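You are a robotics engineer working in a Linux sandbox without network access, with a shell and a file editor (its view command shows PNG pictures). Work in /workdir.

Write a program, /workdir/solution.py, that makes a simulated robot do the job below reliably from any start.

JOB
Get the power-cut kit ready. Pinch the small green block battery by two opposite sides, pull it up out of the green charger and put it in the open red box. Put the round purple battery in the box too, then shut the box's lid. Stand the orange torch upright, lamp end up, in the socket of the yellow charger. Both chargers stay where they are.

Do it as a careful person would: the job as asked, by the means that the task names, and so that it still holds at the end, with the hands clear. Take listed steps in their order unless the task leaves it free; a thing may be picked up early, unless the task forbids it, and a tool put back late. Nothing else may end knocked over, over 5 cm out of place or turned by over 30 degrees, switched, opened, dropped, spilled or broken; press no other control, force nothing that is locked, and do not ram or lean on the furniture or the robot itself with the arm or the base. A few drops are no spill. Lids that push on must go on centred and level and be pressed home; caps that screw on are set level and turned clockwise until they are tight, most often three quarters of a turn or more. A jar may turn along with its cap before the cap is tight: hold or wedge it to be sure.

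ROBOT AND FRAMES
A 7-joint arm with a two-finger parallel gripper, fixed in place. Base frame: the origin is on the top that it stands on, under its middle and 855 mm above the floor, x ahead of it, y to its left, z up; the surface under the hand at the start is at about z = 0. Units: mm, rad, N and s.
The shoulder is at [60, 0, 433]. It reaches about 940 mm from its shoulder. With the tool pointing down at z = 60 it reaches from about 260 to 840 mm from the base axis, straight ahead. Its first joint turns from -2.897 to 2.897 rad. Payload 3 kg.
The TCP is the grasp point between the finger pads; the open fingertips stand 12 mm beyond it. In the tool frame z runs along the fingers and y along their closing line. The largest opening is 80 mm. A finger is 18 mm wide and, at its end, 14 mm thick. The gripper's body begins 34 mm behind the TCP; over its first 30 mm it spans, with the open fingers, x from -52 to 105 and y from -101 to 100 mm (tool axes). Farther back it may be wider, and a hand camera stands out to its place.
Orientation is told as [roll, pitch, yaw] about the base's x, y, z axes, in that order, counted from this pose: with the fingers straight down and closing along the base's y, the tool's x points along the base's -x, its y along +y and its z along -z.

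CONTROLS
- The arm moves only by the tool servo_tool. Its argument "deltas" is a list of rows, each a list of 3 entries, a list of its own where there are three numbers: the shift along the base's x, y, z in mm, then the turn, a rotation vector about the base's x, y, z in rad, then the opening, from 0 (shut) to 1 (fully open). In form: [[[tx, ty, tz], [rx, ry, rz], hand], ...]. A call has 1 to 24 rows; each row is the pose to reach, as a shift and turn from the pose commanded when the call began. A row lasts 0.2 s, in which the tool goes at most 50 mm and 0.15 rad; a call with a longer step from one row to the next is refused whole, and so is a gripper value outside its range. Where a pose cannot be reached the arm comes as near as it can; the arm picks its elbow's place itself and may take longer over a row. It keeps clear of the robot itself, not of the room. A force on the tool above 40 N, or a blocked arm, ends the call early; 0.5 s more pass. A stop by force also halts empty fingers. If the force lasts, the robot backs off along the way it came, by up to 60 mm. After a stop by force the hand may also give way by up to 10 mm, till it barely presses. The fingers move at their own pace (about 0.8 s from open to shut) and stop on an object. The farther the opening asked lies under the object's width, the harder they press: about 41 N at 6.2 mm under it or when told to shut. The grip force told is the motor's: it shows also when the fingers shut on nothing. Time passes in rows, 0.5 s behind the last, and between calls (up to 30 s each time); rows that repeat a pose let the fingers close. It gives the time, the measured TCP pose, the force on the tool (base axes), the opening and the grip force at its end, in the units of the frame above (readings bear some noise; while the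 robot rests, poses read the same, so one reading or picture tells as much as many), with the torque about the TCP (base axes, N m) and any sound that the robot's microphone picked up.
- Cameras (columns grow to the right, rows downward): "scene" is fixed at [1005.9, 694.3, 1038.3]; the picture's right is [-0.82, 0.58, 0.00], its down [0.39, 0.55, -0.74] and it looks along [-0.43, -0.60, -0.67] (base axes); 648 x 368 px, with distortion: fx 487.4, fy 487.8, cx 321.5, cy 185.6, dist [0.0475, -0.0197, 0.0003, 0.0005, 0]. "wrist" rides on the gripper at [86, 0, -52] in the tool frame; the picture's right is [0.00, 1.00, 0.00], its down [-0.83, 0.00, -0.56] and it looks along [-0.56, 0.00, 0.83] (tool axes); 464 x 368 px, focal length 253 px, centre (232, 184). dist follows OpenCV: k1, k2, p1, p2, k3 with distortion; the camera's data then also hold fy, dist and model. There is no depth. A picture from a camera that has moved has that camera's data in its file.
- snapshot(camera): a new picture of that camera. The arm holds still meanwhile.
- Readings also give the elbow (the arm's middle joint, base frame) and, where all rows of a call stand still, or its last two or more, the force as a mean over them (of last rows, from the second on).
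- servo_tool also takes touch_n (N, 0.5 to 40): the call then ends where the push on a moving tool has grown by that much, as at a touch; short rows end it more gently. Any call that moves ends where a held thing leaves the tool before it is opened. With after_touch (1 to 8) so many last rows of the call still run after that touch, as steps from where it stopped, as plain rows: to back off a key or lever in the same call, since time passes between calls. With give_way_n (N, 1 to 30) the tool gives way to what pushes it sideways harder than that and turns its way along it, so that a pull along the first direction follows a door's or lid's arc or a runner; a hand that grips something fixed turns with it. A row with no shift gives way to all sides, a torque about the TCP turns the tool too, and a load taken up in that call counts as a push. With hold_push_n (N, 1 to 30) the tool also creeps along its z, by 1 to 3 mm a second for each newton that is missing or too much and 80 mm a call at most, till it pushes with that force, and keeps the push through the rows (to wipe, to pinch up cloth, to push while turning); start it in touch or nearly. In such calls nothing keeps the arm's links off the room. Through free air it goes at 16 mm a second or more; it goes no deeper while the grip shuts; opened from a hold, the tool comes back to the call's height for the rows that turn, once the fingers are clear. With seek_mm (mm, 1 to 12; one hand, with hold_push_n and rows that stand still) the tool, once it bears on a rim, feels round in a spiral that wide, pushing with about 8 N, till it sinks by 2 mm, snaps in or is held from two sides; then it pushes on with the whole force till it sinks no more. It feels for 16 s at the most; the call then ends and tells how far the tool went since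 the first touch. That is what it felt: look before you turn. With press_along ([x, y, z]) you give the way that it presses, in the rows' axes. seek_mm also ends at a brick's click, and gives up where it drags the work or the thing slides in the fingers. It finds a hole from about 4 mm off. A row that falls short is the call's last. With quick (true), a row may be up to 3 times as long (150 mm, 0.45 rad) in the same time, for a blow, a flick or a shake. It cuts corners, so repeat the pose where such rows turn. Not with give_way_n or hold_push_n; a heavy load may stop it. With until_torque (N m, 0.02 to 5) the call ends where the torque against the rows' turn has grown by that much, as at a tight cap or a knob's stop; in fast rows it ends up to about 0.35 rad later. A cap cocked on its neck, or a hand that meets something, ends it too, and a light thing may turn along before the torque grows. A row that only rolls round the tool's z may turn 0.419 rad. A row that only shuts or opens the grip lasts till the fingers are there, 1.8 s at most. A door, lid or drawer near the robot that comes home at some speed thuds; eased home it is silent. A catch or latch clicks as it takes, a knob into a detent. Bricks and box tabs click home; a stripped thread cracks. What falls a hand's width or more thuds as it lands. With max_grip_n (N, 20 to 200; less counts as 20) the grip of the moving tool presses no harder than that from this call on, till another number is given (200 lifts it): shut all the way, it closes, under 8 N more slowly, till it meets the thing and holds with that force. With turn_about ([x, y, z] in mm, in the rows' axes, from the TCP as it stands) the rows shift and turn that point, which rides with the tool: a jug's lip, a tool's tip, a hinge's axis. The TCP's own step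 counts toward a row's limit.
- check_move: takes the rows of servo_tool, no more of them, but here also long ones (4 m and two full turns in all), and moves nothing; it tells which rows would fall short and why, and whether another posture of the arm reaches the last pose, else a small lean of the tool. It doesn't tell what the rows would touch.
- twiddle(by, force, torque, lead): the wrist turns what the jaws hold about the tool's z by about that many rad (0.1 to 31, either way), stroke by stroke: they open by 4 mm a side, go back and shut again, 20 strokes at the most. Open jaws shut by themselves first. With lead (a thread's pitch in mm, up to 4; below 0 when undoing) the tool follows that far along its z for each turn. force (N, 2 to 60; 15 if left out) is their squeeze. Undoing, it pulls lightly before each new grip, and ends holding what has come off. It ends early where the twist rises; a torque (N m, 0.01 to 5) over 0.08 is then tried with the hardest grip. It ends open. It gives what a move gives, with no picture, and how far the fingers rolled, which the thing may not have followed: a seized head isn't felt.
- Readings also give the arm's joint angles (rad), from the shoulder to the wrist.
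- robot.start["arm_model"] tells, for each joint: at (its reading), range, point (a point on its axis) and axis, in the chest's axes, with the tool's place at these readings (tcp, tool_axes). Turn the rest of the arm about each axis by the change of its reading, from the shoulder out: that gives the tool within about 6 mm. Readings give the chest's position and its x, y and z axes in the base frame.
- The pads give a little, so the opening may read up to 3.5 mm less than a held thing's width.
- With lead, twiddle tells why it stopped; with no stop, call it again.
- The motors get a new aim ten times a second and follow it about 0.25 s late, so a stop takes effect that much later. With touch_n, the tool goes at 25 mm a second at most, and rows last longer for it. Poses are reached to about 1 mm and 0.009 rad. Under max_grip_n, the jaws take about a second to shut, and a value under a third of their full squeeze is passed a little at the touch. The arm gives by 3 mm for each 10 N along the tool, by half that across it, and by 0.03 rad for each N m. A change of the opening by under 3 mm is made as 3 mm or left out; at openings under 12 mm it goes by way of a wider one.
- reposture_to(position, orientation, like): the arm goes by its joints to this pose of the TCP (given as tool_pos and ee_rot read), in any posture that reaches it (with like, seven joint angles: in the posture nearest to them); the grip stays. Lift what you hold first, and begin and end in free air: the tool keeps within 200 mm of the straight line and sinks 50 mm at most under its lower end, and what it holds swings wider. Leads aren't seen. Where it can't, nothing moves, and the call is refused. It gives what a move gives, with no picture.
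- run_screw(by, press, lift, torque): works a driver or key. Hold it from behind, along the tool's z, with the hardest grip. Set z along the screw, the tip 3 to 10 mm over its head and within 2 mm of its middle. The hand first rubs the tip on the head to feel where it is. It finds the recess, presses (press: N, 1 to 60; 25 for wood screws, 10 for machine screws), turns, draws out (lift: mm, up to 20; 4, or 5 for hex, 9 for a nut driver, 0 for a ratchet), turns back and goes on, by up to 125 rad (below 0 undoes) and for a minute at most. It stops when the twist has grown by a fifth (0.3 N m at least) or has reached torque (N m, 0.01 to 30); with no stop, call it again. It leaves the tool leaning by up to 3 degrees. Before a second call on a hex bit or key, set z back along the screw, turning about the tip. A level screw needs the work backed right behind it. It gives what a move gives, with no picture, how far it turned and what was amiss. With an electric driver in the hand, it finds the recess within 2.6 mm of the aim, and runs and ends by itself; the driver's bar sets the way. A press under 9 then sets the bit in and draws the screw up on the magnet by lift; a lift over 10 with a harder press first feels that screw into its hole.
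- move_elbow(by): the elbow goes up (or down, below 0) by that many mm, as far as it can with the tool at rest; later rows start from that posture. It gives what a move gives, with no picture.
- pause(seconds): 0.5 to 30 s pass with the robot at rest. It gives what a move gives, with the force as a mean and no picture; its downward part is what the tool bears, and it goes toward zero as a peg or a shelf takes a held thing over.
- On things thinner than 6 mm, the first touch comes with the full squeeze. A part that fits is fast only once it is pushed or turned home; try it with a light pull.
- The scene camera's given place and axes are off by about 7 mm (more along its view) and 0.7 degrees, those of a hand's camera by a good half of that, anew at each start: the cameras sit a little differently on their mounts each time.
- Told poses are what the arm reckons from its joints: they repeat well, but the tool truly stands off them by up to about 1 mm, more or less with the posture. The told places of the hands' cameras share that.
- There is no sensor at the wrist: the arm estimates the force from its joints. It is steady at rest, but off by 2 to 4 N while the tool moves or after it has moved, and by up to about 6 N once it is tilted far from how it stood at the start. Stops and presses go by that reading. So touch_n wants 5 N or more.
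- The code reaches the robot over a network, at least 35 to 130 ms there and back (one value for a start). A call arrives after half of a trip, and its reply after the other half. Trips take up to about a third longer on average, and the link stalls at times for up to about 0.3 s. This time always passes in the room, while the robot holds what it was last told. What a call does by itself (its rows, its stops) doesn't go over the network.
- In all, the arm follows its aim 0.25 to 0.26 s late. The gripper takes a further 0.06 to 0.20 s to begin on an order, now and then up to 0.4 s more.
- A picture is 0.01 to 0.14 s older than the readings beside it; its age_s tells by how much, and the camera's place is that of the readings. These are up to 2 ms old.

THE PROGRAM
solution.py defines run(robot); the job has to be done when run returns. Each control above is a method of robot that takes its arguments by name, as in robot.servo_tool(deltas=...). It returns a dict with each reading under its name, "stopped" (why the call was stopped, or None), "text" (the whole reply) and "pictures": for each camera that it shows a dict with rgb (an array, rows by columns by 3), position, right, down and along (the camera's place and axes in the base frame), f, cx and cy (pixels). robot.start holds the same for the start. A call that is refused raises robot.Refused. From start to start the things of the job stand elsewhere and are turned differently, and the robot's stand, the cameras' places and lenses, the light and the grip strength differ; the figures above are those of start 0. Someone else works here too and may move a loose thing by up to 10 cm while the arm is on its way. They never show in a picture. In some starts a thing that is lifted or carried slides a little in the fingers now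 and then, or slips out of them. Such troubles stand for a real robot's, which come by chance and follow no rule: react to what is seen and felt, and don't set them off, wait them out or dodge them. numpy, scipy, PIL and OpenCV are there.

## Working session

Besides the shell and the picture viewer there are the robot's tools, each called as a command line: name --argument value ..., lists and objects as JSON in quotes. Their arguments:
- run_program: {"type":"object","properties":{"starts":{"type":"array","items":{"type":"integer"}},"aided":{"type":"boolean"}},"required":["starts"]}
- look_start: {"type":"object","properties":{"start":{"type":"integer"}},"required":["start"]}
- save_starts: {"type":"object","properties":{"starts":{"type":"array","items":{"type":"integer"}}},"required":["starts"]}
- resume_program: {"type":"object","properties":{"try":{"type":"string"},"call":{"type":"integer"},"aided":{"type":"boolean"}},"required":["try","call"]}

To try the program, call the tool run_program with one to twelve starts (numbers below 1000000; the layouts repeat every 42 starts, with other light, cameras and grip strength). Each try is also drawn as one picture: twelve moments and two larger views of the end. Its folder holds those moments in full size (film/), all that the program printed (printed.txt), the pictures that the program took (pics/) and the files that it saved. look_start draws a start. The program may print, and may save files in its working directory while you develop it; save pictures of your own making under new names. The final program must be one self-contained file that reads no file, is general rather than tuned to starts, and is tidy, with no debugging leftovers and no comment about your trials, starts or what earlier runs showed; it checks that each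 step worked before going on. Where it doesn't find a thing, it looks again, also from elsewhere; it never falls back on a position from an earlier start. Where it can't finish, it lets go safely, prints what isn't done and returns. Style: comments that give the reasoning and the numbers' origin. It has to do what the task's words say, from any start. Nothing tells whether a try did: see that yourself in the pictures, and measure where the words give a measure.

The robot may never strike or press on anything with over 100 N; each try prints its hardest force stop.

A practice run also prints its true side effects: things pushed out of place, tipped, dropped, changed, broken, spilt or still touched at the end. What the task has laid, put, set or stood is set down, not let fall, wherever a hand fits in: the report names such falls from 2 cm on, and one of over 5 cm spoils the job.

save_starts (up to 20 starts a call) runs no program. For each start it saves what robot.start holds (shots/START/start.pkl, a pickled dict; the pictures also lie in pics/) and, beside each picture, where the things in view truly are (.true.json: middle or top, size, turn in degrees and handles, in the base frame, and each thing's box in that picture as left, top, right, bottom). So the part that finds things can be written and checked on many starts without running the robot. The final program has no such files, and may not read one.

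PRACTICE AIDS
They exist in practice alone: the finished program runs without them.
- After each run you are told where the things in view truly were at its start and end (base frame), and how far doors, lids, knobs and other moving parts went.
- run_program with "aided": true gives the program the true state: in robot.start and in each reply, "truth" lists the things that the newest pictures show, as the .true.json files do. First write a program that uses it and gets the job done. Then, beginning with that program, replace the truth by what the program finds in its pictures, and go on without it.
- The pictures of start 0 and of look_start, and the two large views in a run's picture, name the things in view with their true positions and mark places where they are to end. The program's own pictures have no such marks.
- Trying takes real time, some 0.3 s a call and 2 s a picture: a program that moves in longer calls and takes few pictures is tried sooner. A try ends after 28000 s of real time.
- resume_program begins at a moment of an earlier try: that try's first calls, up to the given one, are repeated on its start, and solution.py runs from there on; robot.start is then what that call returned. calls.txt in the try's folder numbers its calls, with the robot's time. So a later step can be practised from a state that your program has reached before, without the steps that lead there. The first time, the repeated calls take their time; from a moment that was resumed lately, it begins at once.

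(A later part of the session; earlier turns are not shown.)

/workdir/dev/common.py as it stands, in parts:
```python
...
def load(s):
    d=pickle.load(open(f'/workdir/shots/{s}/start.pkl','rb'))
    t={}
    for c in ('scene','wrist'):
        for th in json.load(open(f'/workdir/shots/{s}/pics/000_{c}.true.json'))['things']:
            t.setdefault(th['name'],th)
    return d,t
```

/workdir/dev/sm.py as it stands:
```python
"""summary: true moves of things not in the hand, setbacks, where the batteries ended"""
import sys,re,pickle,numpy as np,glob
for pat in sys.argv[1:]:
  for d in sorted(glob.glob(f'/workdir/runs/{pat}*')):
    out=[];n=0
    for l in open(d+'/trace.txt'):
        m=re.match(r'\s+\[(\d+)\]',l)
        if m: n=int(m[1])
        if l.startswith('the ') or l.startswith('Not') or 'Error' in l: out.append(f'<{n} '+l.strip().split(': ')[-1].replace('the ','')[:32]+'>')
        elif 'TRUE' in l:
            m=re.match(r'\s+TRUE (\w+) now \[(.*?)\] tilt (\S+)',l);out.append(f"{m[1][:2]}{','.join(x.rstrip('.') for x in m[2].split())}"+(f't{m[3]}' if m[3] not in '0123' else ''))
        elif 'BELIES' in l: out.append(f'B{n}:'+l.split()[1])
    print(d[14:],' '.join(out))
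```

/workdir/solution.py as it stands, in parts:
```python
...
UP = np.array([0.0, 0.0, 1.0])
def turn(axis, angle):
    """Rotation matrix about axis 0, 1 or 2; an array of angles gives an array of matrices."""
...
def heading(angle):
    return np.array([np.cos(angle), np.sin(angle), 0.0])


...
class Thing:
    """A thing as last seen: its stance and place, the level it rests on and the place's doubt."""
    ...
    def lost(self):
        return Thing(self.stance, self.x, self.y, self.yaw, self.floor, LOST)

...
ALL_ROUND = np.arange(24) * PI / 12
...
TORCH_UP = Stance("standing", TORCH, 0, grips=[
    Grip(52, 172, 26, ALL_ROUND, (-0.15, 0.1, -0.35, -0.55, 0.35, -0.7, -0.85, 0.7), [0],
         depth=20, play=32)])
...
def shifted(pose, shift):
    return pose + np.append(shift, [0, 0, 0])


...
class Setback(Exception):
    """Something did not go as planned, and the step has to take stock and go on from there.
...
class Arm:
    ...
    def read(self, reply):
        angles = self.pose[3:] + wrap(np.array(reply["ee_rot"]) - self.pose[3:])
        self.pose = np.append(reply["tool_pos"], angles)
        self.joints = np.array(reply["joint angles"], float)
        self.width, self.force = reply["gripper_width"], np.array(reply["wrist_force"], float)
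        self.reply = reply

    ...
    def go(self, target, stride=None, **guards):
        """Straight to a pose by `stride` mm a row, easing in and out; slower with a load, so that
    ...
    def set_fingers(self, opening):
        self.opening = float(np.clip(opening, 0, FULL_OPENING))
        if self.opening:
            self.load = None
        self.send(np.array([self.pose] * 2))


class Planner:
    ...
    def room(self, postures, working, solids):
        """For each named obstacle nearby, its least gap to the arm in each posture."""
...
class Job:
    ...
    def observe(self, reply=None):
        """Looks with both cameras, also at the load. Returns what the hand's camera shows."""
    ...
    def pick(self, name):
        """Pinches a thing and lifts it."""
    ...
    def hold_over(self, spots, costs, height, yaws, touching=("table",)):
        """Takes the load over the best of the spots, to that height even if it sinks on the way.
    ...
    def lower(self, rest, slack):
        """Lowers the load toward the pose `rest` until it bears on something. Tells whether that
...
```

```bash
cd /workdir; python dev/sm.py 020; grep -v "scene:\|wrist:\|cal \[" runs/020_start455/trace.txt | sed -n 30,175p | cut -c1-130
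```

```text
020_start455 bl118,411,96 ce68,732,16t118 B62:purple <67 cell lies elsewhere than planned> <79 cell has slipped out of fingers> ce44,789,16t124 <81 arm finds no free way> <91 torch has slipped out of fingers> <93 arm finds no free way> to-82,614,90 <109 torch has slipped out of fingers> <122 cell has slipped out of fingers> ce22,411,67t117 <183 torch has slipped out of fingers> to-58,623,86 to-60,620,86 to220,788,163
   [51] t71 [117 411 110] [-0.01  0.5   2.54] q[ 1.7  0.5 -0.1  2.4 -0.6  0.6 -0.4] w26.0 F[ 1. -1. -2.]  
   [52] t76 [116 411  42] [-0.    0.5   2.55] q[ 1.7  0.7 -0.2  2.3 -0.6  0.5 -0.4] w26.0 F[-1. -2. -0.]  the row's line, as far a
   [53] t77 [116 411  42] [-0.    0.5   2.55] q[ 1.7  0.7 -0.2  2.3 -0.6  0.5 -0.4] w36.0 F[-0. -2. -1.]  
   [54] t79 [116 410 111] [-0.    0.5   2.55] q[ 1.7  0.5 -0.1  2.4 -0.6  0.6 -0.4] w36.0 F[ 2. -2.  0.]  
   [55] t82 [ 79 432 168] [-0.    0.59  2.62] q[ 1.8  0.4 -0.1  2.3 -0.6  0.9 -0.5] w36.0 F[ 1. -2. -1.]  
   [58] t85 [ 79 432 168] [-0.    0.59  2.62] q[ 1.8  0.4 -0.1  2.3 -0.6  0.9 -0.5] w49.9 F[ 1. -2. -1.]  
   [59] t86 [ 79 432 259] [-0.    0.59  2.62] q[ 1.7  0.1 -0.   2.4 -0.5  1.1 -0.6] w49.9 F[-1. -0. -2.]  
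   [60]S t87 [ 79 433 259] [-0.    0.59  2.62] q[ 1.8  0.2 -0.2  2.4 -0.5  1.1 -0.6] w49.9 F[-1. -1. -2.]  
   [61] t91 [117 558 162] [0.   0.45 1.2 ] q[ 1.6  0.7 -0.2  1.8  0.3  1.2  0.1] w49.9 F[ 0. -1. -1.]  
   [62] t94 [154 683  65] [-0.    0.3  -0.22] q[ 1.6  1.  -0.3  1.5  0.8  0.8  1.1] w49.9 F[-1. -0. -2.]  
      TRUE cell now [ 68. 732.  16.] tilt 118 (was [141. 687.  16.])
        BELIES purple [139. 687.   0.]
   [65] t97 [ 63 729 168] [0.   0.25 0.  ] q[ 1.8  0.9 -0.3  1.4  0.6  1.   1.2] w49.9 F[-1.  0. -2.]  
the round battery in the box: the cell lies elsewhere than planned
   [68]S t99 [ 63 729 168] [0.   0.25 0.  ] q[ 1.8  1.  -0.4  1.3  0.7  1.   1.1] w49.9 F[-2.  0. -2.]  
   [69] t101 [ 91 720  66] [ 0.    0.5  -0.45] q[ 1.6  1.1 -0.2  1.4  1.1  0.8  1.2] w49.9 F[ 0.  1. -1.]  
   [72] t102 [ 91 720  66] [ 0.    0.5  -0.46] q[ 1.6  1.1 -0.2  1.4  1.1  0.8  1.2] w49.9 F[-1.  0. -1.]  
   [73] t106 [ 66 731  18] [-0.01  0.5  -0.46] q[ 1.6  1.2 -0.2  1.3  1.1  0.7  1.2] w49.9 F[-1. -0. -1.]  
   [74] t108 [ 66 731  18] [-0.01  0.5  -0.46] q[ 1.6  1.2 -0.2  1.3  1.1  0.7  1.2] w31.3 F[-1. -0. -1.]  
   [75] t109 [ 66 731  53] [-0.01  0.5  -0.46] q[ 1.7  1.1 -0.2  1.3  1.1  0.8  1.2] w31.3 F[-1.  2. -3.]  
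   [78] t135 [ 84 773  68] [-0.    0.63 -0.86] q[ 1.6  1.2 -0.2  1.3  1.3  0.5  1.4] w31.3 F[-1.  1. -1.]  
   [79] t137 [ 33 793 164] [-0.    0.65 -0.92] q[ 1.7  1.  -0.2  1.4  1.2  0.5  1.6] w0.0 F[ 0.  1. -1.] l; the commanded pose is 
the round battery in the box: the cell has slipped out of the fingers
      TRUE cell now [ 44. 789.  16.] tilt 124 (was [ 67. 731.  50.])
the round battery in the box: the arm finds no free way
   [82] t140 [ 33 793 163] [-0.01  0.65 -0.92] q[ 1.7  1.  -0.2  1.4  1.2  0.5  1.6] w79.7 F[-1.  1. -1.]  
   [83] t141 [ 32 792 228] [-0.01  0.65 -0.92] q[ 1.8  0.9 -0.2  1.4  1.2  0.6  1.7] w79.7 F[-2.  1. -0.]  
   [84] t144 [ 11 614 227] [ 0.01  0.1  -0.26] q[ 2.1  0.5 -0.5  2.   0.5  0.7  1.5] w79.7 F[ 1. -1.  0.]  
   [85] t145 [  9 613 202] [ 0.    0.09 -0.26] q[ 2.1  0.6 -0.5  2.   0.6  0.7  1.5] w79.7 F[ 0. -0.  0.]  
   [88] t146 [ 11 613 202] [-0.    0.11 -0.26] q[ 2.1  0.6 -0.5  2.   0.6  0.7  1.5] w79.7 F[-0. -0.  0.]  
   [89] t150 [  6 613 152] [ 0.    0.09 -0.26] q[ 2.1  0.7 -0.4  1.9  0.6  0.6  1.5] w79.7 F[-1. -0.  0.]  
   [90] t152 [  6 614 152] [ 0.    0.09 -0.26] q[ 2.1  0.7 -0.4  1.9  0.6  0.6  1.5] w51.5 F[-1.  0.  0.]  
   [91] t154 [  5 613 187] [ 0.    0.09 -0.26] q[ 2.1  0.6 -0.4  2.   0.6  0.7  1.5] w41.5 F[ 1.  0. -1.] l; the commanded pose is
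the round battery in the box: the torch has slipped out of the fingers
the round battery in the box: the arm finds no free way
   [94] t156 [  5 613 187] [ 0.    0.09 -0.26] q[ 2.1  0.6 -0.4  2.   0.6  0.7  1.5] w80.0 F[ 0.  0. -2.]  
   [95] t158 [ -4 659 279] [ 0.   -0.02  0.36] q[ 2.1  0.6 -0.4  1.8  0.3  0.9  1.2] w80.0 F[-0. -1. -1.]  
   [96] t160 [ 92 688 216] [-0.   -0.04  0.45] q[ 1.9  0.7 -0.4  1.6  0.3  0.8  0.9] w80.0 F[ 0.  1. -1.]  
   [97] t162 [ -1 606 203] [-0.   -0.15  1.05] q[ 2.   0.5 -0.3  2.1  0.2  0.5  0.6] w80.0 F[ 1. -0. -2.]  
   [100] t164 [  0 606 203] [-0.   -0.15  1.05] q[ 2.   0.5 -0.3  2.1  0.2  0.5  0.6] w80.0 F[ 0.  1. -2.]  
   [101] t167 [  4 612 152] [ 0.   -0.14  1.05] q[ 2.   0.6 -0.3  2.   0.2  0.4  0.5] w80.0 F[ 1. -0.  2.]  
   [102] t169 [  3 612 153] [ 0.   -0.14  1.04] q[ 2.   0.6 -0.3  2.   0.2  0.4  0.5] w51.5 F[ 0. -2.  1.]  
   [103] t171 [  4 611 186] [ 0.01 -0.14  1.04] q[ 2.   0.6 -0.3  2.1  0.2  0.4  0.5] w51.5 F[ 0.  1. -3.]  
        load sunk 1.0 axis [-0.005 -0.003  1.   ] centre [  3.4 611.6 118.5] true (6.0, 613.0, 119.0, 0, 0)
   [106] t176 [-80 614 203] [ 0.01 -0.14  1.57] q[ 2.   0.5 -0.2  2.   0.1  0.5  0.2] w45.0 F[ 2. -0. -0.]  
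      TRUE torch now [-82. 614.  90.] tilt 0 (was [  6. 613. 119.])
        load sunk 47.1 axis [0.015 0.01  1.   ] centre [-81.9 612.3  89.6] true (-80.0, 615.0, 87.0, 0, 2)
   [109] t177 [-80 614 202] [ 0.01 -0.14  1.57] q[ 2.   0.5 -0.2  2.   0.1  0.5  0.2] w0.0 F[ 1. -1. -2.] l; the commanded pose is
the round battery in the box: the torch has slipped out of the fingers
   [112] t179 [-80 614 202] [ 0.01 -0.14  1.57] q[ 2.   0.5 -0.2  2.   0.1  0.5  0.2] w50.2 F[ 1. -1. -2.]  
   [113] t181 [-25 744 213] [ 0.01 -0.14  1.57] q[ 1.8  0.8 -0.1  1.5  0.1  0.7  0.1] w50.2 F[-1. -1.  0.]  
   [114]S t182 [-26 745 213] [ 0.01 -0.14  1.57] q[ 2.1  0.9 -0.5  1.4  0.6  0.8 -0.2] w50.2 F[ 0. -1. -0.]  
   [115] t185 [  4 764  92] [-0.   -0.3   2.22] q[ 1.8  1.1 -0.2  1.3  0.7  0.6 -1. ] w50.2 F[ 0.  1. -0.]  
   [116] t186 [ 52 777  65] [ 0.   -0.3   2.22] q[ 1.7  1.2 -0.2  1.2  0.6  0.6 -1.1] w50.2 F[-0. -1.  1.]  
   [119] t187 [ 51 775  65] [-0.   -0.3   2.24] q[ 1.7  1.2 -0.2  1.2  0.6  0.6 -1.1] w50.2 F[ 0.  0. -0.]  
   [120] t191 [ 42 788  18] [-0.   -0.3   2.24] q[ 1.7  1.4 -0.2  1.   0.6  0.6 -1. ] w50.2 F[-1. -0. -0.]  
   [121] t192 [ 42 788  18] [ 0.01 -0.3   2.24] q[ 1.7  1.4 -0.2  0.9  0.6  0.6 -1. ] w31.3 F[-1. -2.  0.]  
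   [122] t194 [ 42 788  50] [ 0.01 -0.3   2.24] q[ 1.7  1.3 -0.2  1.   0.6  0.6 -1. ] w0.0 F[-0.  1. -0.] l; the commanded pose is
the round battery in the box: the cell has slipped out of the fingers
   [125] t197 [  9 729 163] [0.   0.25 2.62] q[ 2.   1.1 -0.5  1.2  0.2  1.1 -1. ] w0.0 F[ 1.  0. -1.]  
   [128] t199 [  9 729 163] [0.   0.25 2.62] q[ 2.   1.1 -0.5  1.2  0.2  1.1 -1. ] w49.9 F[ 0.  0. -1.]  
   [129] t201 [ 50 778  65] [ 0.   -0.3   2.23] q[ 1.7  1.2 -0.2  1.2  0.6  0.6 -1.1] w49.9 F[-1.  0. -1.]  
   [132] t202 [ 50 777  66] [ 0.   -0.3   2.23] q[ 1.7  1.2 -0.2  1.2  0.6  0.6 -1.1] w49.9 F[-0. -1.  0.]  
   [133] t206 [ 40 789  18] [ 0.   -0.3   2.23] q[ 1.7  1.4 -0.2  0.9  0.6  0.6 -1. ] w49.9 F[-0. -0.  0.]  
   [134] t207 [ 40 789  18] [ 0.   -0.3   2.23] q[ 1.7  1.4 -0.2  0.9  0.6  0.6 -1. ] w31.3 F[ 0. -1.  0.]  
   [135] t209 [ 41 789  51] [ 0.   -0.3   2.23] q[ 1.7  1.3 -0.2  1.1  0.6  0.6 -1. ] w31.3 F[ 0.  2. -2.]  
   [138] t213 [-16 802  40] [ 0.   -0.31  2.26] q[ 1.8  1.4 -0.2  0.9  0.6  0.7 -0.9] w31.3 F[-1.  0. -1.]  
   [139] t218 [ 36 591  67] [ 0.   -0.3  -2.79] q[ 1.5  0.8  0.   1.9  0.4  0.6 -2.3] w31.3 F[-1. -1. -0.]  
   [140] t224 [ 88 378  92] [-0.   -0.31 -1.55] q[ 1.5  0.5  0.   2.5 -0.1  0.5 -3.2] w31.3 F[-1. -1. -1.]  
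   [141] t226 [ 21 412  69] [-0.   -0.3  -1.12] q[ 1.6  0.6  0.   2.4 -0.3  0.5 -3.2] w31.3 F[-1. -2. -2.]  
      TRUE cell now [ 22. 411.  67.] tilt 117 (was [ 41. 790.  49.])
   [144] t228 [ 20 412  69] [ 0.   -0.3  -1.12] q[ 1.6  0.6  0.   2.4 -0.3  0.5 -3.2] w31.3 F[-0. -0. -2.]  
   [145] t232 [ 21 414  22] [-0.   -0.3  -1.12] q[ 1.7  0.7  0.   2.3 -0.3  0.4 -3.2] w31.3 F[-0. -3.  0.]  the row's line, as far
   [146] t233 [ 22 413  22] [-0.   -0.3  -1.12] q[ 1.7  0.7  0.   2.3 -0.3  0.4 -3.2] w42.2 F[ 0. -2. -2.]  
   [147] t235 [ 21 412  90] [-0.   -0.3  -1.12] q[ 1.6  0.5  0.   2.4 -0.3  0.5 -3.3] w42.2 F[-1. -2. -1.]  
   [148] t238 [ 18 428 168] [ 0.    0.25 -1.57] q[ 1.8  0.3 -0.1  2.7 -0.1 -0.1 -2.9] w42.2 F[-1.  0.  0.]  
   [151] t240 [-19 419 301] [ 0.    0.25 -2.09] q[ 2.4 -0.2 -0.7  2.7 -0.7  0.5 -1.9] w42.2 F[ 0. -0. -0.]  
   [154] t243 [-19 419 302] [ 0.    0.25 -2.09] q[ 2.4 -0.2 -0.7  2.7 -0.7  0.5 -1.9] w0.0 F[-0. -0.  0.]  
   [155]S t244 [-20 419 302] [ 0.    0.25 -2.09] q[ 1.9 -0.2 -0.2  2.7 -0.4  0.5 -2. ] w0.0 F[1. 0. 0.]  
   [156]S t245 [-20 420 302] [ 0.    0.25 -2.09] q[ 1.9 -0.2 -0.2  2.7 -0.4  0.5 -2. ] w0.0 F[1. 0. 0.]  
   [157] t247 [ 40 262 209] [-0.   -0.4  -1.64] q[ 2.  -0.2 -0.4  2.9 -0.   0.8 -3. ] w0.0 F[-2. -1.  0.]  
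   [160] t251 [ 38 244 165] [-0.   -0.4  -1.64] q[ 2.1  0.  -0.4  2.9  0.1  0.6 -3.1] w0.0 F[-2. -3. -2.]  
   [161] t256 [ 53 432 120] [-0.   -0.4  -1.64] q[ 2.   0.5 -0.4  2.3  0.3  0.8 -3.3] w0.0 F[-1. -2. -0.]  
   [162] t258 [ 53 432 170] [-0.   -0.4  -1.64] q[ 2.   0.4 -0.4  2.3  0.2  0.9 -3.2] w0.0 F[-1. -3. -1.]  
   [163] t261 [ 72 440 292] [ 0.    0.25 -2.1 ] q[ 2.  -0.2 -0.5  2.7 -0.5  0.4 -2.2] w0.0 F[-0.  0.  1.]  
   [166] t263 [ 52 451 116] [ 0.   -0.   -2.62] q[ 1.8  0.4 -0.1  2.5  0.3  0.2 -2.3] w0.0 F[ 0. -0. -1.]  
   [167] t267 [ 52 454  92] [-0.    0.   -2.62] q[ 1.7  0.5 -0.1  2.5  0.3  0.2 -2.3] w0.0 F[-1.  1.  3.]  the row's line, as far 
   [168] t269 [ 53 451  87] [ 0.    0.   -2.62] q[ 1.7  0.5 -0.1  2.5  0.3  0.1 -2.3] w0.0 F[ 0. -1.  2.]  the row's line, as far 
   [169] t270 [ 51 453 116] [ 0.    0.   -2.62] q[ 1.8  0.4 -0.1  2.5  0.3  0.2 -2.3] w0.0 F[ 2. -0. -1.]  
   [170] t274 [174 754 154] [ 0.    0.59 -2.09] q[ 1.7  1.  -0.4  1.6 -0.1  0.1 -2.5] w0.0 F[-1.  1. -1.]  
   [173] t277 [174 754 154] [ 0.    0.59 -2.09] q[ 1.7  1.  -0.4  1.6 -0.1  0.1 -2.5] w79.7 F[-1.  1.  0.]  
   [174] t280 [-77 617 203] [-0.   -0.15 -2.62] q[ 1.9  0.6 -0.1  1.8  0.3  0.8 -2.1] w79.7 F[ 0. -1. -2.]  
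   [177] t281 [-76 617 203] [-0.   -0.15 -2.62] q[ 1.9  0.6 -0.1  1.8  0.3  0.8 -2.1] w79.7 F[ 0. -2. -1.]  
   [178] t285 [-83 613 152] [ 0.   -0.15 -2.62] q[ 1.9  0.7 -0.1  1.8  0.3  0.7 -2.1] w79.7 F[ 1. -1. -0.]  
   [179] t287 [-83 613 152] [ 0.   -0.15 -2.62] q[ 1.9  0.7 -0.1  1.8  0.3  0.7 -2.1] w52.1 F[ 1. -0.  0.]  
   [180] t288 [-83 613 186] [ 0.   -0.15 -2.62] q[ 1.9  0.6 -0.1  1.9  0.3  0.7 -2.1] w52.1 F[-0. -1. -4.]  
        load sunk 0.6 axis [0.004 0.001 1.   ] centre [-83.2 611.8 119.7] true (-82.0, 613.0, 120.0, 0, 0)
   [183] t292 [-45 635 186] [ 0.   -0.15 -3.06] q[ 1.9  0.6 -0.2  1.8  0.4  0.7 -1.8] w23.6 F[-0. -1. -0.] l; the commanded pose i
the torch in its charger: the torch has slipped out of the fingers
      TRUE torch now [-58. 623.  86.] tilt 1 (was [-82. 613. 120.])
      TRUE torch now [-60. 620.  86.] tilt 1 (was [-58. 623.  86.])
   [186] t295 [158 768 154] [ 0.    0.6  -2.62] q[ 1.9  1.1 -0.6  1.4 -0.1  0.5 -1.9] w0.0 F[ 1. -1.  1.]  
   [189] t298 [158 768 154] [ 0.    0.6  -2.62] q[ 1.9  1.1 -0.6  1.4 -0.1  0.5 -1.9] w79.7 F[ 2. -1.  1.]  
   [190] t301 [-54 623 204] [ 0.   -0.15 -2.62] q[ 1.8  0.6 -0.1  1.8  0.3  0.8 -2.1] w79.7 F[-0. -0. -0.]  
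   [193] t302 [-53 624 202] [ 0.   -0.15 -2.62] q[ 1.8  0.6 -0.1  1.8  0.3  0.8 -2.1] w79.7 F[-1. -0. -1.]  
   [194] t306 [-60 619 153] [ 0.   -0.15 -2.62] q[ 1.8  0.7 -0.1  1.8  0.3  0.7 -2.2] w79.7 F[-1.  0. -0.]  
   [195] t308 [-60 620 153] [ 0.   -0.15 -2.62] q[ 1.8  0.7 -0.1  1.8  0.3  0.7 -2.2] w52.1 F[-1.  0. -0.]  
   [196] t309 [-60 619 186] [ 0.   -0.15 -2.62] q[ 1.8  0.6 -0.1  1.8  0.3  0.8 -2.1] w52.1 F[ 0. -0. -3.]  
        load sunk -0.1 axis [ 0.007 -0.003  1.   ] centre [-60.2 619.1 119.2] true (-59.0, 620.0, 119.0, 0, 1)
   [199] t315 [ 30 675 187] [ 0.   -0.15  2.48] q[ 1.9  0.7 -0.3  1.8  0.5  0.7 -1.2] w52.1 F[-1.  0. -3.]  
   [200] t320 [121 729 185] [ 0.01 -0.15  1.32] q[ 2.   0.9 -0.6  1.5  0.7  0.7 -0.2] w52.1 F[ 0.  0. -2.]  
   [201] t322 [142 743 230] [ 0.01 -0.15  1.31] q[ 1.9  0.9 -0.6  1.4  0.6  0.8 -0.2] w52.1 F[ 0.  0. -2.]  
   [202] t324 [218 789 230] [ 0.01 -0.15  1.31] q[ 1.7  1.1 -0.6  1.   0.6  1.  -0.2] w52.1 F[-1. -1. -2.]  
      TRUE torch now [220. 788. 163.] tilt 0 (was [-59. 620. 119.])
        load sunk 2.5 axis [0.001 0.009 1.   ] centre [218.3 788.  160.3] true (220.0, 787.0, 163.0, 0, 0)
   [205] t325 [219 790 230] [ 0.01 -0.15  1.31] q[ 1.7  1.1 -0.6  1.   0.6  1.  -0.2] w52.1 F[-0. -1. -2.]  
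   [206] t330 [219 790 166] [ 0.01 -0.16  1.31] q[ 1.7  1.2 -0.6  1.   0.6  0.9 -0.2] w52.1 F[ 0.  0. -2.]  the row's line, as far
   [207] t331 [219 790 166] [ 0.01 -0.16  1.31] q[ 1.7  1.2 -0.6  1.   0.6  0.9 -0.2] w80.0 F[ 0.  1. -0.]  
   [208] t333 [218 790 234] [ 0.01 -0.16  1.31] q[ 1.7  1.1 -0.6  1.1  0.6  1.  -0.2] w80.0 F[0. 1. 1.]  
   [209] t335 [177 717 275] [-0.   -0.1   1.05] q[ 2.   0.8 -0.7  1.5  0.6  0.9  0.1] w80.0 F[ 0. -1. -1.]  
   [212] t339 [ 48 517 264] [-0.    0.9   1.56] q[ 2.   0.8 -0.6  1.5  0.3  1.9 -0.2] w80.0 F[-2. -3. -1.]  
Done.
cpu 65
```

View /workdir/runs/020_start455/film.png

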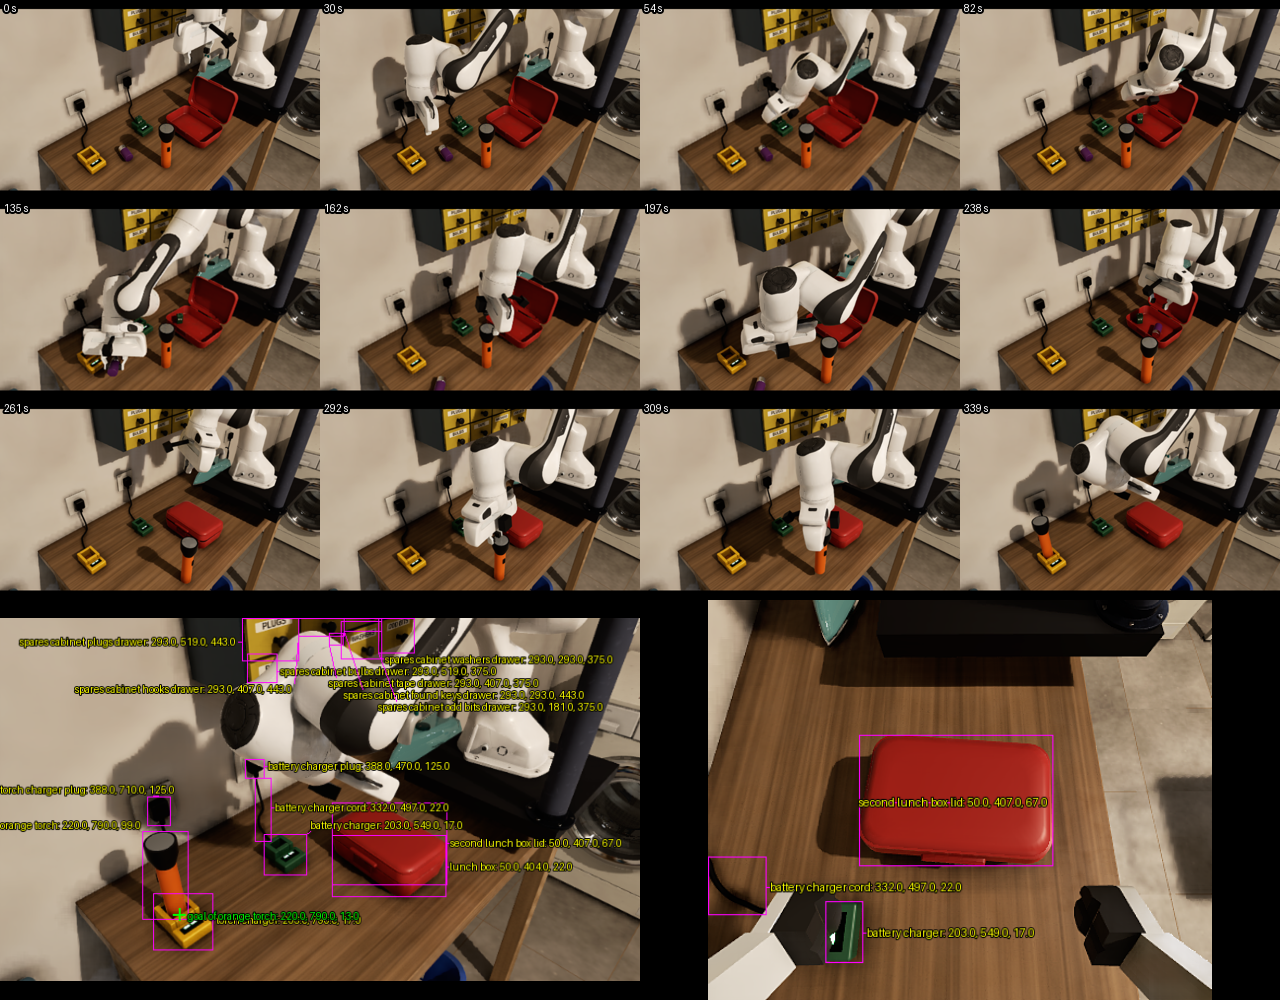

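```bash
cd /workdir; cat build.sh; cat > dev/topple.py <<'E'

# practice only: lay the torch on its side before the torch step
_ct = Job.charge_torch
def _charge(job):
    if not getattr(job, 'toppled', False):
        w, arm = job.world, job.arm
        if not arm.load: job.pick('torch')
        spot = w.room.at([150, 215, 0])
        rest = job.hold_over([spot, w.room.at([190, 215, 0]), w.room.at([190, 170, 0])], [0, 1, 2], 18, ALL_ROUND[::2])
        job.lower(rest, 24)
        job.toppled = True
        foot, at = arm.load.foot(arm.pose), arm.pose
        # toward whichever side is farther from the box
        sign = 1 if heading(at[5]) @ (foot - w.things['box'].place) > 0 else -1
        swing = turn(2, at[5]) @ turn(1, 0.33 * sign) @ turn(2, -at[5])
        arm.go(np.append(foot + swing @ (at[:3] - foot) + 6 * UP, at[3:] + [0, 0.33 * sign, 0]), 8)
        arm.set_fingers(80)
        arm.go(shifted(arm.pose, 50 * UP))
        w.things['torch'] = Thing(TORCH_UP, *foot[:2], 0).lost()
        job.observe()
        raise Setback('DEV toppled')
    _ct(job)
Job.charge_torch = _charge
E
./build.sh dev; cat dev/topple.py >> solution.py; python -c "import ast;ast.parse(open('solution.py').read())"
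```

```text
#!/bin/sh
# dev only: concatenates the parts; "./build.sh dev" appends the practice hooks
cd /workdir
cat src/p0_head.py src/p1_shapes.py src/p2_vision.py src/p3_arm.py src/p4_world.py src/p5_job.py > dev/prog.py
if [ "$1" = dev ]; then cat dev/prog.py dev/hooks.py $2 > solution.py; elif [ "$1" = final ]; then cp dev/prog.py solution.py; fi
```

run_program --starts '[497,462,474,483]' --aided true

```text
start 497: the program ran to its end; ended at 432 s after 244 calls; force stops 0; side effects: none; picture: runs/021_start497/film.png
truly, at the start (base frame, mm): charged spare battery middle [220.0, 550.0, 38.0], turned -90.0 degrees; lunch box middle [50.0, 404.0, 22.0], turned 176.0 degrees; torch battery middle [141.0, 687.0, 16.0], turned -102.0 degrees; second lunch box lid middle [42.0, 292.0, 110.0], turned to 105.0 degrees (shut 0.0, open 105.0); orange torch middle [7.0, 615.0, 86.0], turned -112.0 degrees; torch charger cradle top [220.0, 790.0, 13.0], turned -90.0 degrees; spares cabinet bulbs drawer middle [293.0, 520.0, 375.0], slid to 0.0 (shut 0.0, open 120.0); spares cabinet plugs drawer middle [293.0, 520.0, 443.0], slid to 0.0 (shut 0.0, open 120.0); spares cabinet glides drawer middle [293.0, 520.0, 511.0], slid to 0.0 (shut 0.0, open 120.0); spares cabinet washers drawer middle [293.0, 294.0, 375.0], slid to 0.0 (shut 0.0, open 120.0); battery charger plug middle [388.0, 470.0, 125.0], turned -90.0 degrees; battery charger middle [203.0, 550.0, 17.0], turned -90.0 degrees; spares cabinet odd bits drawer middle [293.0, 181.0, 375.0], slid to 0.0 (shut 0.0, open 120.0); battery charger cord middle [332.0, 498.0, 22.0]; spares cabinet to mend drawer middle [293.0, 181.0, 443.0], slid to 0.0 (shut 0.0, open 120.0); torch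 charger plug middle [388.0, 710.0, 125.0], turned -90.0 degrees
truly, at the end (base frame, mm): lunch box middle [50.0, 405.0, 22.0], turned 176.0 degrees; second lunch box lid middle [50.0, 407.0, 67.0], turned to -0.0 degrees (shut 0.0, open 105.0); orange torch middle [-93.0, 657.0, 21.0], turned 90.0 degrees; torch charger cradle top [220.0, 790.0, 13.0], turned -90.0 degrees; battery charger middle [203.0, 550.0, 17.0], turned -90.0 degrees; torch charger middle [203.0, 790.0, 17.0], turned -90.0 degrees; torch charger cord middle [335.0, 737.0, 22.0]
truly, parts that move: second lunch box lid turns from 0 (shut) to 105 (open) degrees: 105 at the start, -0 to 105 on the way, -0 at the end; spares cabinet bulbs drawer slides from 0 (shut) to 120 (open) mm: 0 at the start, 0 to 0 on the way, 0 at the end; spares cabinet plugs drawer slides from 0 (shut) to 120 (open) mm: 0 at the start, 0 to 0 on the way, 0 at the end; spares cabinet glides drawer slides from 0 (shut) to 120 (open) mm: 0 at the start, 0 to 0 on the way, 0 at the end; spares cabinet washers drawer slides from 0 (shut) to 120 (open) mm: 0 at the start, 0 to 0 on the way, 0 at the end; spares cabinet odd bits drawer slides from 0 (shut) to 120 (open) mm: 0 at the start, 0 to 0 on the way, 0 at the end; spares cabinet to mend drawer slides from 0 (shut) to 120 (open) mm: 0 at the start, 0 to 0 on the way, 0 at the end; spares cabinet tape drawer slides from 0 (shut) to 120 (open) mm: 0 at the start, 0 to 0 on the way, 0 at the end
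the round battery in the box: the cell lies elsewhere than planned
the torch in its charger: DEV toppled
the torch in its charger: the torch lay on its side and has to be taken anew
the torch in its charger: the torch has slipped out of the fingers
the torch in its charger: the torch lay on its side and has to be taken anew
the torch in its charger: the torch lay on its side and has to be taken anew
the torch in its charger: a move was refused: it found no way there; nothing moved
the torch in its charger: a move was refused: it found no way there; nothing moved
the torch in its charger: a move was refused: it found no way there; nothing moved
the torch in its charger: a move was refused: it found no way there; nothing moved
the torch in its charger: a move was refused: it found no way there; nothing moved
the torch in its charger: a move was refused: it found no way there; nothing moved
the torch in its charger: a move was refused: it found no way there; nothing moved
the torch in its charger: a move was refused: it found no way there; nothing moved
the torch in its charger: a move was refused: it found no way there; nothing moved
the torch in its charger: a move was refused: it found no way there; nothing moved
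the torch in its charger: a move was refused: it found no way there; nothing moved
the torch in its charger: a move was refused: it found no way there; nothing moved
the torch in its charger: a move was refused: it found no way there; nothing moved
the torch in its charger: a move was refused: it found no way there; nothing moved
the torch in its charger: a move was refused: it found no way there; nothing moved
the torch in its charger: a move was refused: it found no way there; nothing moved
the torch in its charger: a move was refused: it found no way there; nothing moved
the torch in its charger: a move was refused: it found no way there; nothing moved
the torch in its charger: a move was refused: it found no way there; nothing moved
Not done: the torch in its charger, the hand clear
cpu 98

start 462: the program ran to its end; ended at 321 s after 197 calls; force stops 0; side effects: none; picture: runs/021_start462/film.png
truly, at the start (base frame, mm): charged spare battery middle [550.0, -220.0, 38.0], turned -180.0 degrees; lunch box middle [468.0, 2.0, 22.0], turned 55.0 degrees; torch battery middle [698.0, -68.0, 16.0], turned -61.0 degrees; second lunch box lid middle [377.0, 67.0, 110.0], turned to 105.0 degrees (shut 0.0, open 105.0); orange torch middle [678.0, -161.0, 86.0], turned -91.0 degrees; torch charger cradle top [790.0, -220.0, 13.0], turned -180.0 degrees; spares cabinet bulbs drawer middle [520.0, -293.0, 375.0], slid to 0.0 (shut 0.0, open 120.0); spares cabinet plugs drawer middle [520.0, -293.0, 443.0], slid to 0.0 (shut 0.0, open 120.0); spares cabinet tape drawer middle [407.0, -293.0, 375.0], slid to 0.0 (shut 0.0, open 120.0); torch charger middle [790.0, -203.0, 17.0], turned -180.0 degrees; torch charger plug middle [710.0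, -388.0, 125.0], turned -180.0 degrees; spares cabinet hooks drawer middle [407.0, -293.0, 443.0], slid to 0.0 (shut 0.0, open 120.0); battery charger middle [550.0, -203.0, 17.0], turned -180.0 degrees; torch charger cord middle [737.0, -335.0, 22.0]; battery charger plug middle [470.0, -388.0, 125.0], turned -180.0 degrees; battery charger cord middle [498.0, -332.0, 22.0]
truly, at the end (base frame, mm): lunch box middle [469.0, 1.0, 22.0], turned 55.0 degrees; second lunch box lid middle [471.0, 0.0, 67.0], turned to -0.0 degrees (shut 0.0, open 105.0); orange torch middle [790.0, -219.0, 99.0], turned 84.0 degrees; torch charger cradle top [790.0, -220.0, 13.0], turned -180.0 degrees; spares cabinet bulbs drawer middle [520.0, -293.0, 375.0], slid to 0.0 (shut 0.0, open 120.0); spares cabinet tape drawer middle [407.0, -293.0, 375.0], slid to 0.0 (shut 0.0, open 120.0); spares cabinet plugs drawer middle [520.0, -293.0, 443.0], slid to 0.0 (shut 0.0, open 120.0); spares cabinet hooks drawer middle [407.0, -293.0, 443.0], slid to 0.0 (shut 0.0, open 120.0); battery charger middle [550.0, -202.0, 17.0], turned -180.0 degrees; spares cabinet washers drawer middle [294.0, -293.0, 375.0], slid to 0.0 (shut 0.0, open 120.0); spares cabinet found keys drawer middle [294.0, -293.0, 443.0], slid to 0.0 (shut 0.0, open 120.0); battery charger plug middle [470.0, -388.0, 125.0], turned -180.0 degrees; battery charger cord middle [498.0, -332.0, 22.0]; spares cabinet valve caps drawer middle [294.0, -293.0, 511.0], slid to 0.0 (shut 0.0, open 120.0); spares cabinet odd bits drawer middle [181.0, -293.0, 375.0], slid to 0.0 (shut 0.0, open 120.0); torch charger middle [790.0, -203.0, 17.0], turned -180.0 degrees
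truly, parts that move: second lunch box lid turns from 0 (shut) to 105 (open) degrees: 105 at the start, -0 to 105 on the way, -0 at the end; spares cabinet bulbs drawer slides from 0 (shut) to 120 (open) mm: 0 at the start, 0 to 0 on the way, 0 at the end; spares cabinet plugs drawer slides from 0 (shut) to 120 (open) mm: 0 at the start, 0 to 0 on the way, 0 at the end; spares cabinet tape drawer slides from 0 (shut) to 120 (open) mm: 0 at the start, 0 to 0 on the way, 0 at the end; spares cabinet hooks drawer slides from 0 (shut) to 120 (open) mm: 0 at the start, 0 to 0 on the way, 0 at the end; spares cabinet washers drawer slides from 0 (shut) to 120 (open) mm: 0 at the start, 0 to 0 on the way, 0 at the end; spares cabinet valve caps drawer slides from 0 (shut) to 120 (open) mm: 0 at the start, 0 to 0 on the way, 0 at the end; spares cabinet found keys drawer slides from 0 (shut) to 120 (open) mm: 0 at the start, 0 to 0 on the way, 0 at the end
the torch in its charger: DEV toppled
the torch in its charger: the torch lay on its side and has to be taken anew
the torch in its charger: the torch lay on its side and has to be taken anew
Done.
cpu 57

start 474: the program ran to its end; ended at 370 s after 203 calls; force stops 1, the hardest at 40 N; side effects: none; picture: runs/021_start474/film.png
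truly, at the start (base frame, mm): charged spare battery middle [600.0, -170.0, 38.0], turned 180.0 degrees; lunch box middle [519.0, 125.0, 22.0], turned -161.0 degrees; torch battery middle [742.0, -127.0, 16.0], turned -9.0 degrees; second lunch box lid middle [556.0, 19.0, 110.0], turned to 105.0 degrees (shut 0.0, open 105.0); orange torch middle [880.0, 25.0, 86.0], turned 95.0 degrees; torch charger cradle top [840.0, -170.0, 13.0], turned 180.0 degrees; spares cabinet tape drawer middle [456.0, -243.0, 375.0], slid to 0.0 (shut 0.0, open 120.0); spares cabinet washers drawer middle [343.0, -243.0, 375.0], slid to 0.0 (shut 0.0, open 120.0); spares cabinet found keys drawer middle [343.0, -243.0, 443.0], slid to 0.0 (shut 0.0, open 120.0); spares cabinet bulbs drawer middle [569.0, -243.0, 375.0], slid to 0.0 (shut 0.0, open 120.0); spares cabinet odd bits drawer middle [230.0, -243.0, 375.0], slid to 0.0 (shut 0.0, open 120.0); spares cabinet plugs drawer middle [569.0, -243.0, 443.0], slid to 0.0 (shut 0.0, open 120.0); spares cabinet to mend drawer middle [230.0, -243.0, 443.0], slid to 0.0 (shut 0.0, open 120.0); spares cabinet torch cells drawer middle [456.0, -243.0, 579.0], slid to 0.0 (shut 0.0, open 120.0); spares cabinet glides drawer middle [569.0, -243.0, 511.0], slid to 0.0 (shut 0.0, open 120.0); spares cabinet flat cells drawer middle [343.0, -243.0, 579.0], slid to 0.0 (shut 0.0, open 120.0)
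truly, at the end (base frame, mm): lunch box middle [519.0, 125.0, 22.0], turned -161.0 degrees; second lunch box lid middle [518.0, 128.0, 67.0], turned to -0.0 degrees (shut 0.0, open 105.0); orange torch middle [840.0, -169.0, 99.0], turned 48.0 degrees; spares cabinet bulbs drawer middle [569.0, -243.0, 375.0], slid to 0.0 (shut 0.0, open 120.0); spares cabinet tape drawer middle [456.0, -243.0, 375.0], slid to 0.0 (shut 0.0, open 120.0); spares cabinet plugs drawer middle [569.0, -243.0, 443.0], slid to 0.0 (shut 0.0, open 120.0); battery charger middle [600.0, -152.0, 17.0], turned -180.0 degrees; spares cabinet hooks drawer middle [456.0, -243.0, 443.0], slid to 0.0 (shut 0.0, open 120.0); spares cabinet washers drawer middle [343.0, -243.0, 375.0], slid to 0.0 (shut 0.0, open 120.0); spares cabinet knobs drawer middle [456.0, -243.0, 511.0], slid to -0.0 (shut 0.0, open 120.0); spares cabinet found keys drawer middle [343.0, -243.0, 443.0], slid to 0.0 (shut 0.0, open 120.0); spares cabinet pen cells drawer middle [569.0, -243.0, 579.0], slid to 0.0 (shut 0.0, open 120.0); battery charger plug middle [520.0, -338.0, 125.0], turned 180.0 degrees
truly, parts that move: second lunch box lid turns from 0 (shut) to 105 (open) degrees: 105 at the start, -0 to 105 on the way, -0 at the end; spares cabinet tape drawer slides from 0 (shut) to 120 (open) mm: 0 at the start, 0 to 0 on the way, 0 at the end; spares cabinet washers drawer slides from 0 (shut) to 120 (open) mm: 0 at the start, 0 to 0 on the way, 0 at the end; spares cabinet found keys drawer slides from 0 (shut) to 120 (open) mm: 0 at the start, 0 to 0 on the way, 0 at the end; spares cabinet bulbs drawer slides from 0 (shut) to 120 (open) mm: 0 at the start, 0 to 0 on the way, 0 at the end; spares cabinet odd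 bits drawer slides from 0 (shut) to 120 (open) mm: 0 at the start, 0 to 0 on the way, 0 at the end; spares cabinet plugs drawer slides from 0 (shut) to 120 (open) mm: 0 at the start, 0 to 0 on the way, 0 at the end; spares cabinet to mend drawer slides from 0 (shut) to 120 (open) mm: 0 at the start, 0 to 0 on the way, 0 at the end
the torch in its charger: DEV toppled
the torch in its charger: the torch lay on its side and has to be taken anew
the torch in its charger: the torch lay on its side and has to be taken anew
Done.
cpu 71

start 483: the program ran to its end; ended at 324 s after 202 calls; force stops 1, the hardest at 40 N; side effects: none; picture: runs/021_start483/film.png
truly, at the start (base frame, mm): charged spare battery middle [550.0, -220.0, 38.0], turned 180.0 degrees; lunch box middle [459.0, -7.0, 22.0], turned 81.0 degrees; torch battery middle [772.0, -39.0, 16.0], turned 145.0 degrees; second lunch box lid middle [348.0, 10.0, 110.0], turned to 105.0 degrees (shut 0.0, open 105.0); orange torch middle [736.0, 70.0, 86.0], turned -96.0 degrees; torch charger cradle top [790.0, -220.0, 13.0], turned 180.0 degrees; spares cabinet tape drawer middle [406.0, -293.0, 375.0], slid to 0.0 (shut 0.0, open 120.0); spares cabinet bulbs drawer middle [519.0, -293.0, 375.0], slid to 0.0 (shut 0.0, open 120.0); spares cabinet hooks drawer middle [406.0, -293.0, 443.0], slid to 0.0 (shut 0.0, open 120.0); spares cabinet plugs drawer middle [519.0, -293.0, 443.0], slid to 0.0 (shut 0.0, open 120.0); spares cabinet knobs drawer middle [406.0, -293.0, 511.0], slid to -0.0 (shut 0.0, open 120.0); spares cabinet glides drawer middle [519.0, -293.0, 511.0], slid to 0.0 (shut 0.0, open 120.0)
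truly, at the end (base frame, mm): lunch box middle [459.0, -7.0, 22.0], turned 81.0 degrees; second lunch box lid middle [462.0, -7.0, 67.0], turned to -0.0 degrees (shut 0.0, open 105.0); orange torch middle [790.0, -219.0, 99.0], turned 165.0 degrees; torch charger cradle top [790.0, -218.0, 13.0], turned 180.0 degrees; spares cabinet bulbs drawer middle [519.0, -293.0, 375.0], slid to 0.0 (shut 0.0, open 120.0); spares cabinet plugs drawer middle [519.0, -293.0, 443.0], slid to 0.0 (shut 0.0, open 120.0); spares cabinet hooks drawer middle [406.0, -293.0, 443.0], slid to 0.0 (shut 0.0, open 120.0); battery charger middle [550.0, -203.0, 17.0], turned 180.0 degrees; spares cabinet glides drawer middle [519.0, -293.0, 511.0], slid to 0.0 (shut 0.0, open 120.0); spares cabinet knobs drawer middle [406.0, -293.0, 511.0], slid to -0.0 (shut 0.0, open 120.0); spares cabinet found keys drawer middle [293.0, -293.0, 443.0], slid to 0.0 (shut 0.0, open 120.0); battery charger plug middle [470.0, -388.0, 125.0], turned 180.0 degrees; spares cabinet pen cells drawer middle [519.0, -293.0, 579.0], slid to 0.0 (shut 0.0, open 120.0); spares cabinet valve caps drawer middle [293.0, -293.0, 511.0], slid to 0.0 (shut 0.0, open 120.0); spares cabinet torch cells drawer middle [406.0, -293.0, 579.0], slid to 0.0 (shut 0.0, open 120.0); battery charger cord middle [498.0, -332.0, 22.0]
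truly, parts that move: second lunch box lid turns from 0 (shut) to 105 (open) degrees: 105 at the start, -0 to 105 on the way, -0 at the end; spares cabinet tape drawer slides from 0 (shut) to 120 (open) mm: 0 at the start, 0 to 0 on the way, 0 at the end; spares cabinet bulbs drawer slides from 0 (shut) to 120 (open) mm: 0 at the start, 0 to 0 on the way, 0 at the end; spares cabinet hooks drawer slides from 0 (shut) to 120 (open) mm: 0 at the start, 0 to 0 on the way, 0 at the end; spares cabinet plugs drawer slides from 0 (shut) to 120 (open) mm: 0 at the start, 0 to 0 on the way, 0 at the end; spares cabinet knobs drawer slides from 0 (shut) to 120 (open) mm: -0 at the start, -0 to -0 on the way, -0 at the end; spares cabinet glides drawer slides from 0 (shut) to 120 (open) mm: 0 at the start, 0 to 0 on the way, 0 at the end; spares cabinet washers drawer slides from 0 (shut) to 120 (open) mm: 0 at the start, 0 to 0 on the way, 0 at the end
the torch in its charger: DEV toppled
the torch in its charger: the torch lay on its side and has to be taken anew
the torch in its charger: the torch has slipped out of the fingers
the torch in its charger: the torch lay on its side and has to be taken anew
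Done.
cpu 62
```

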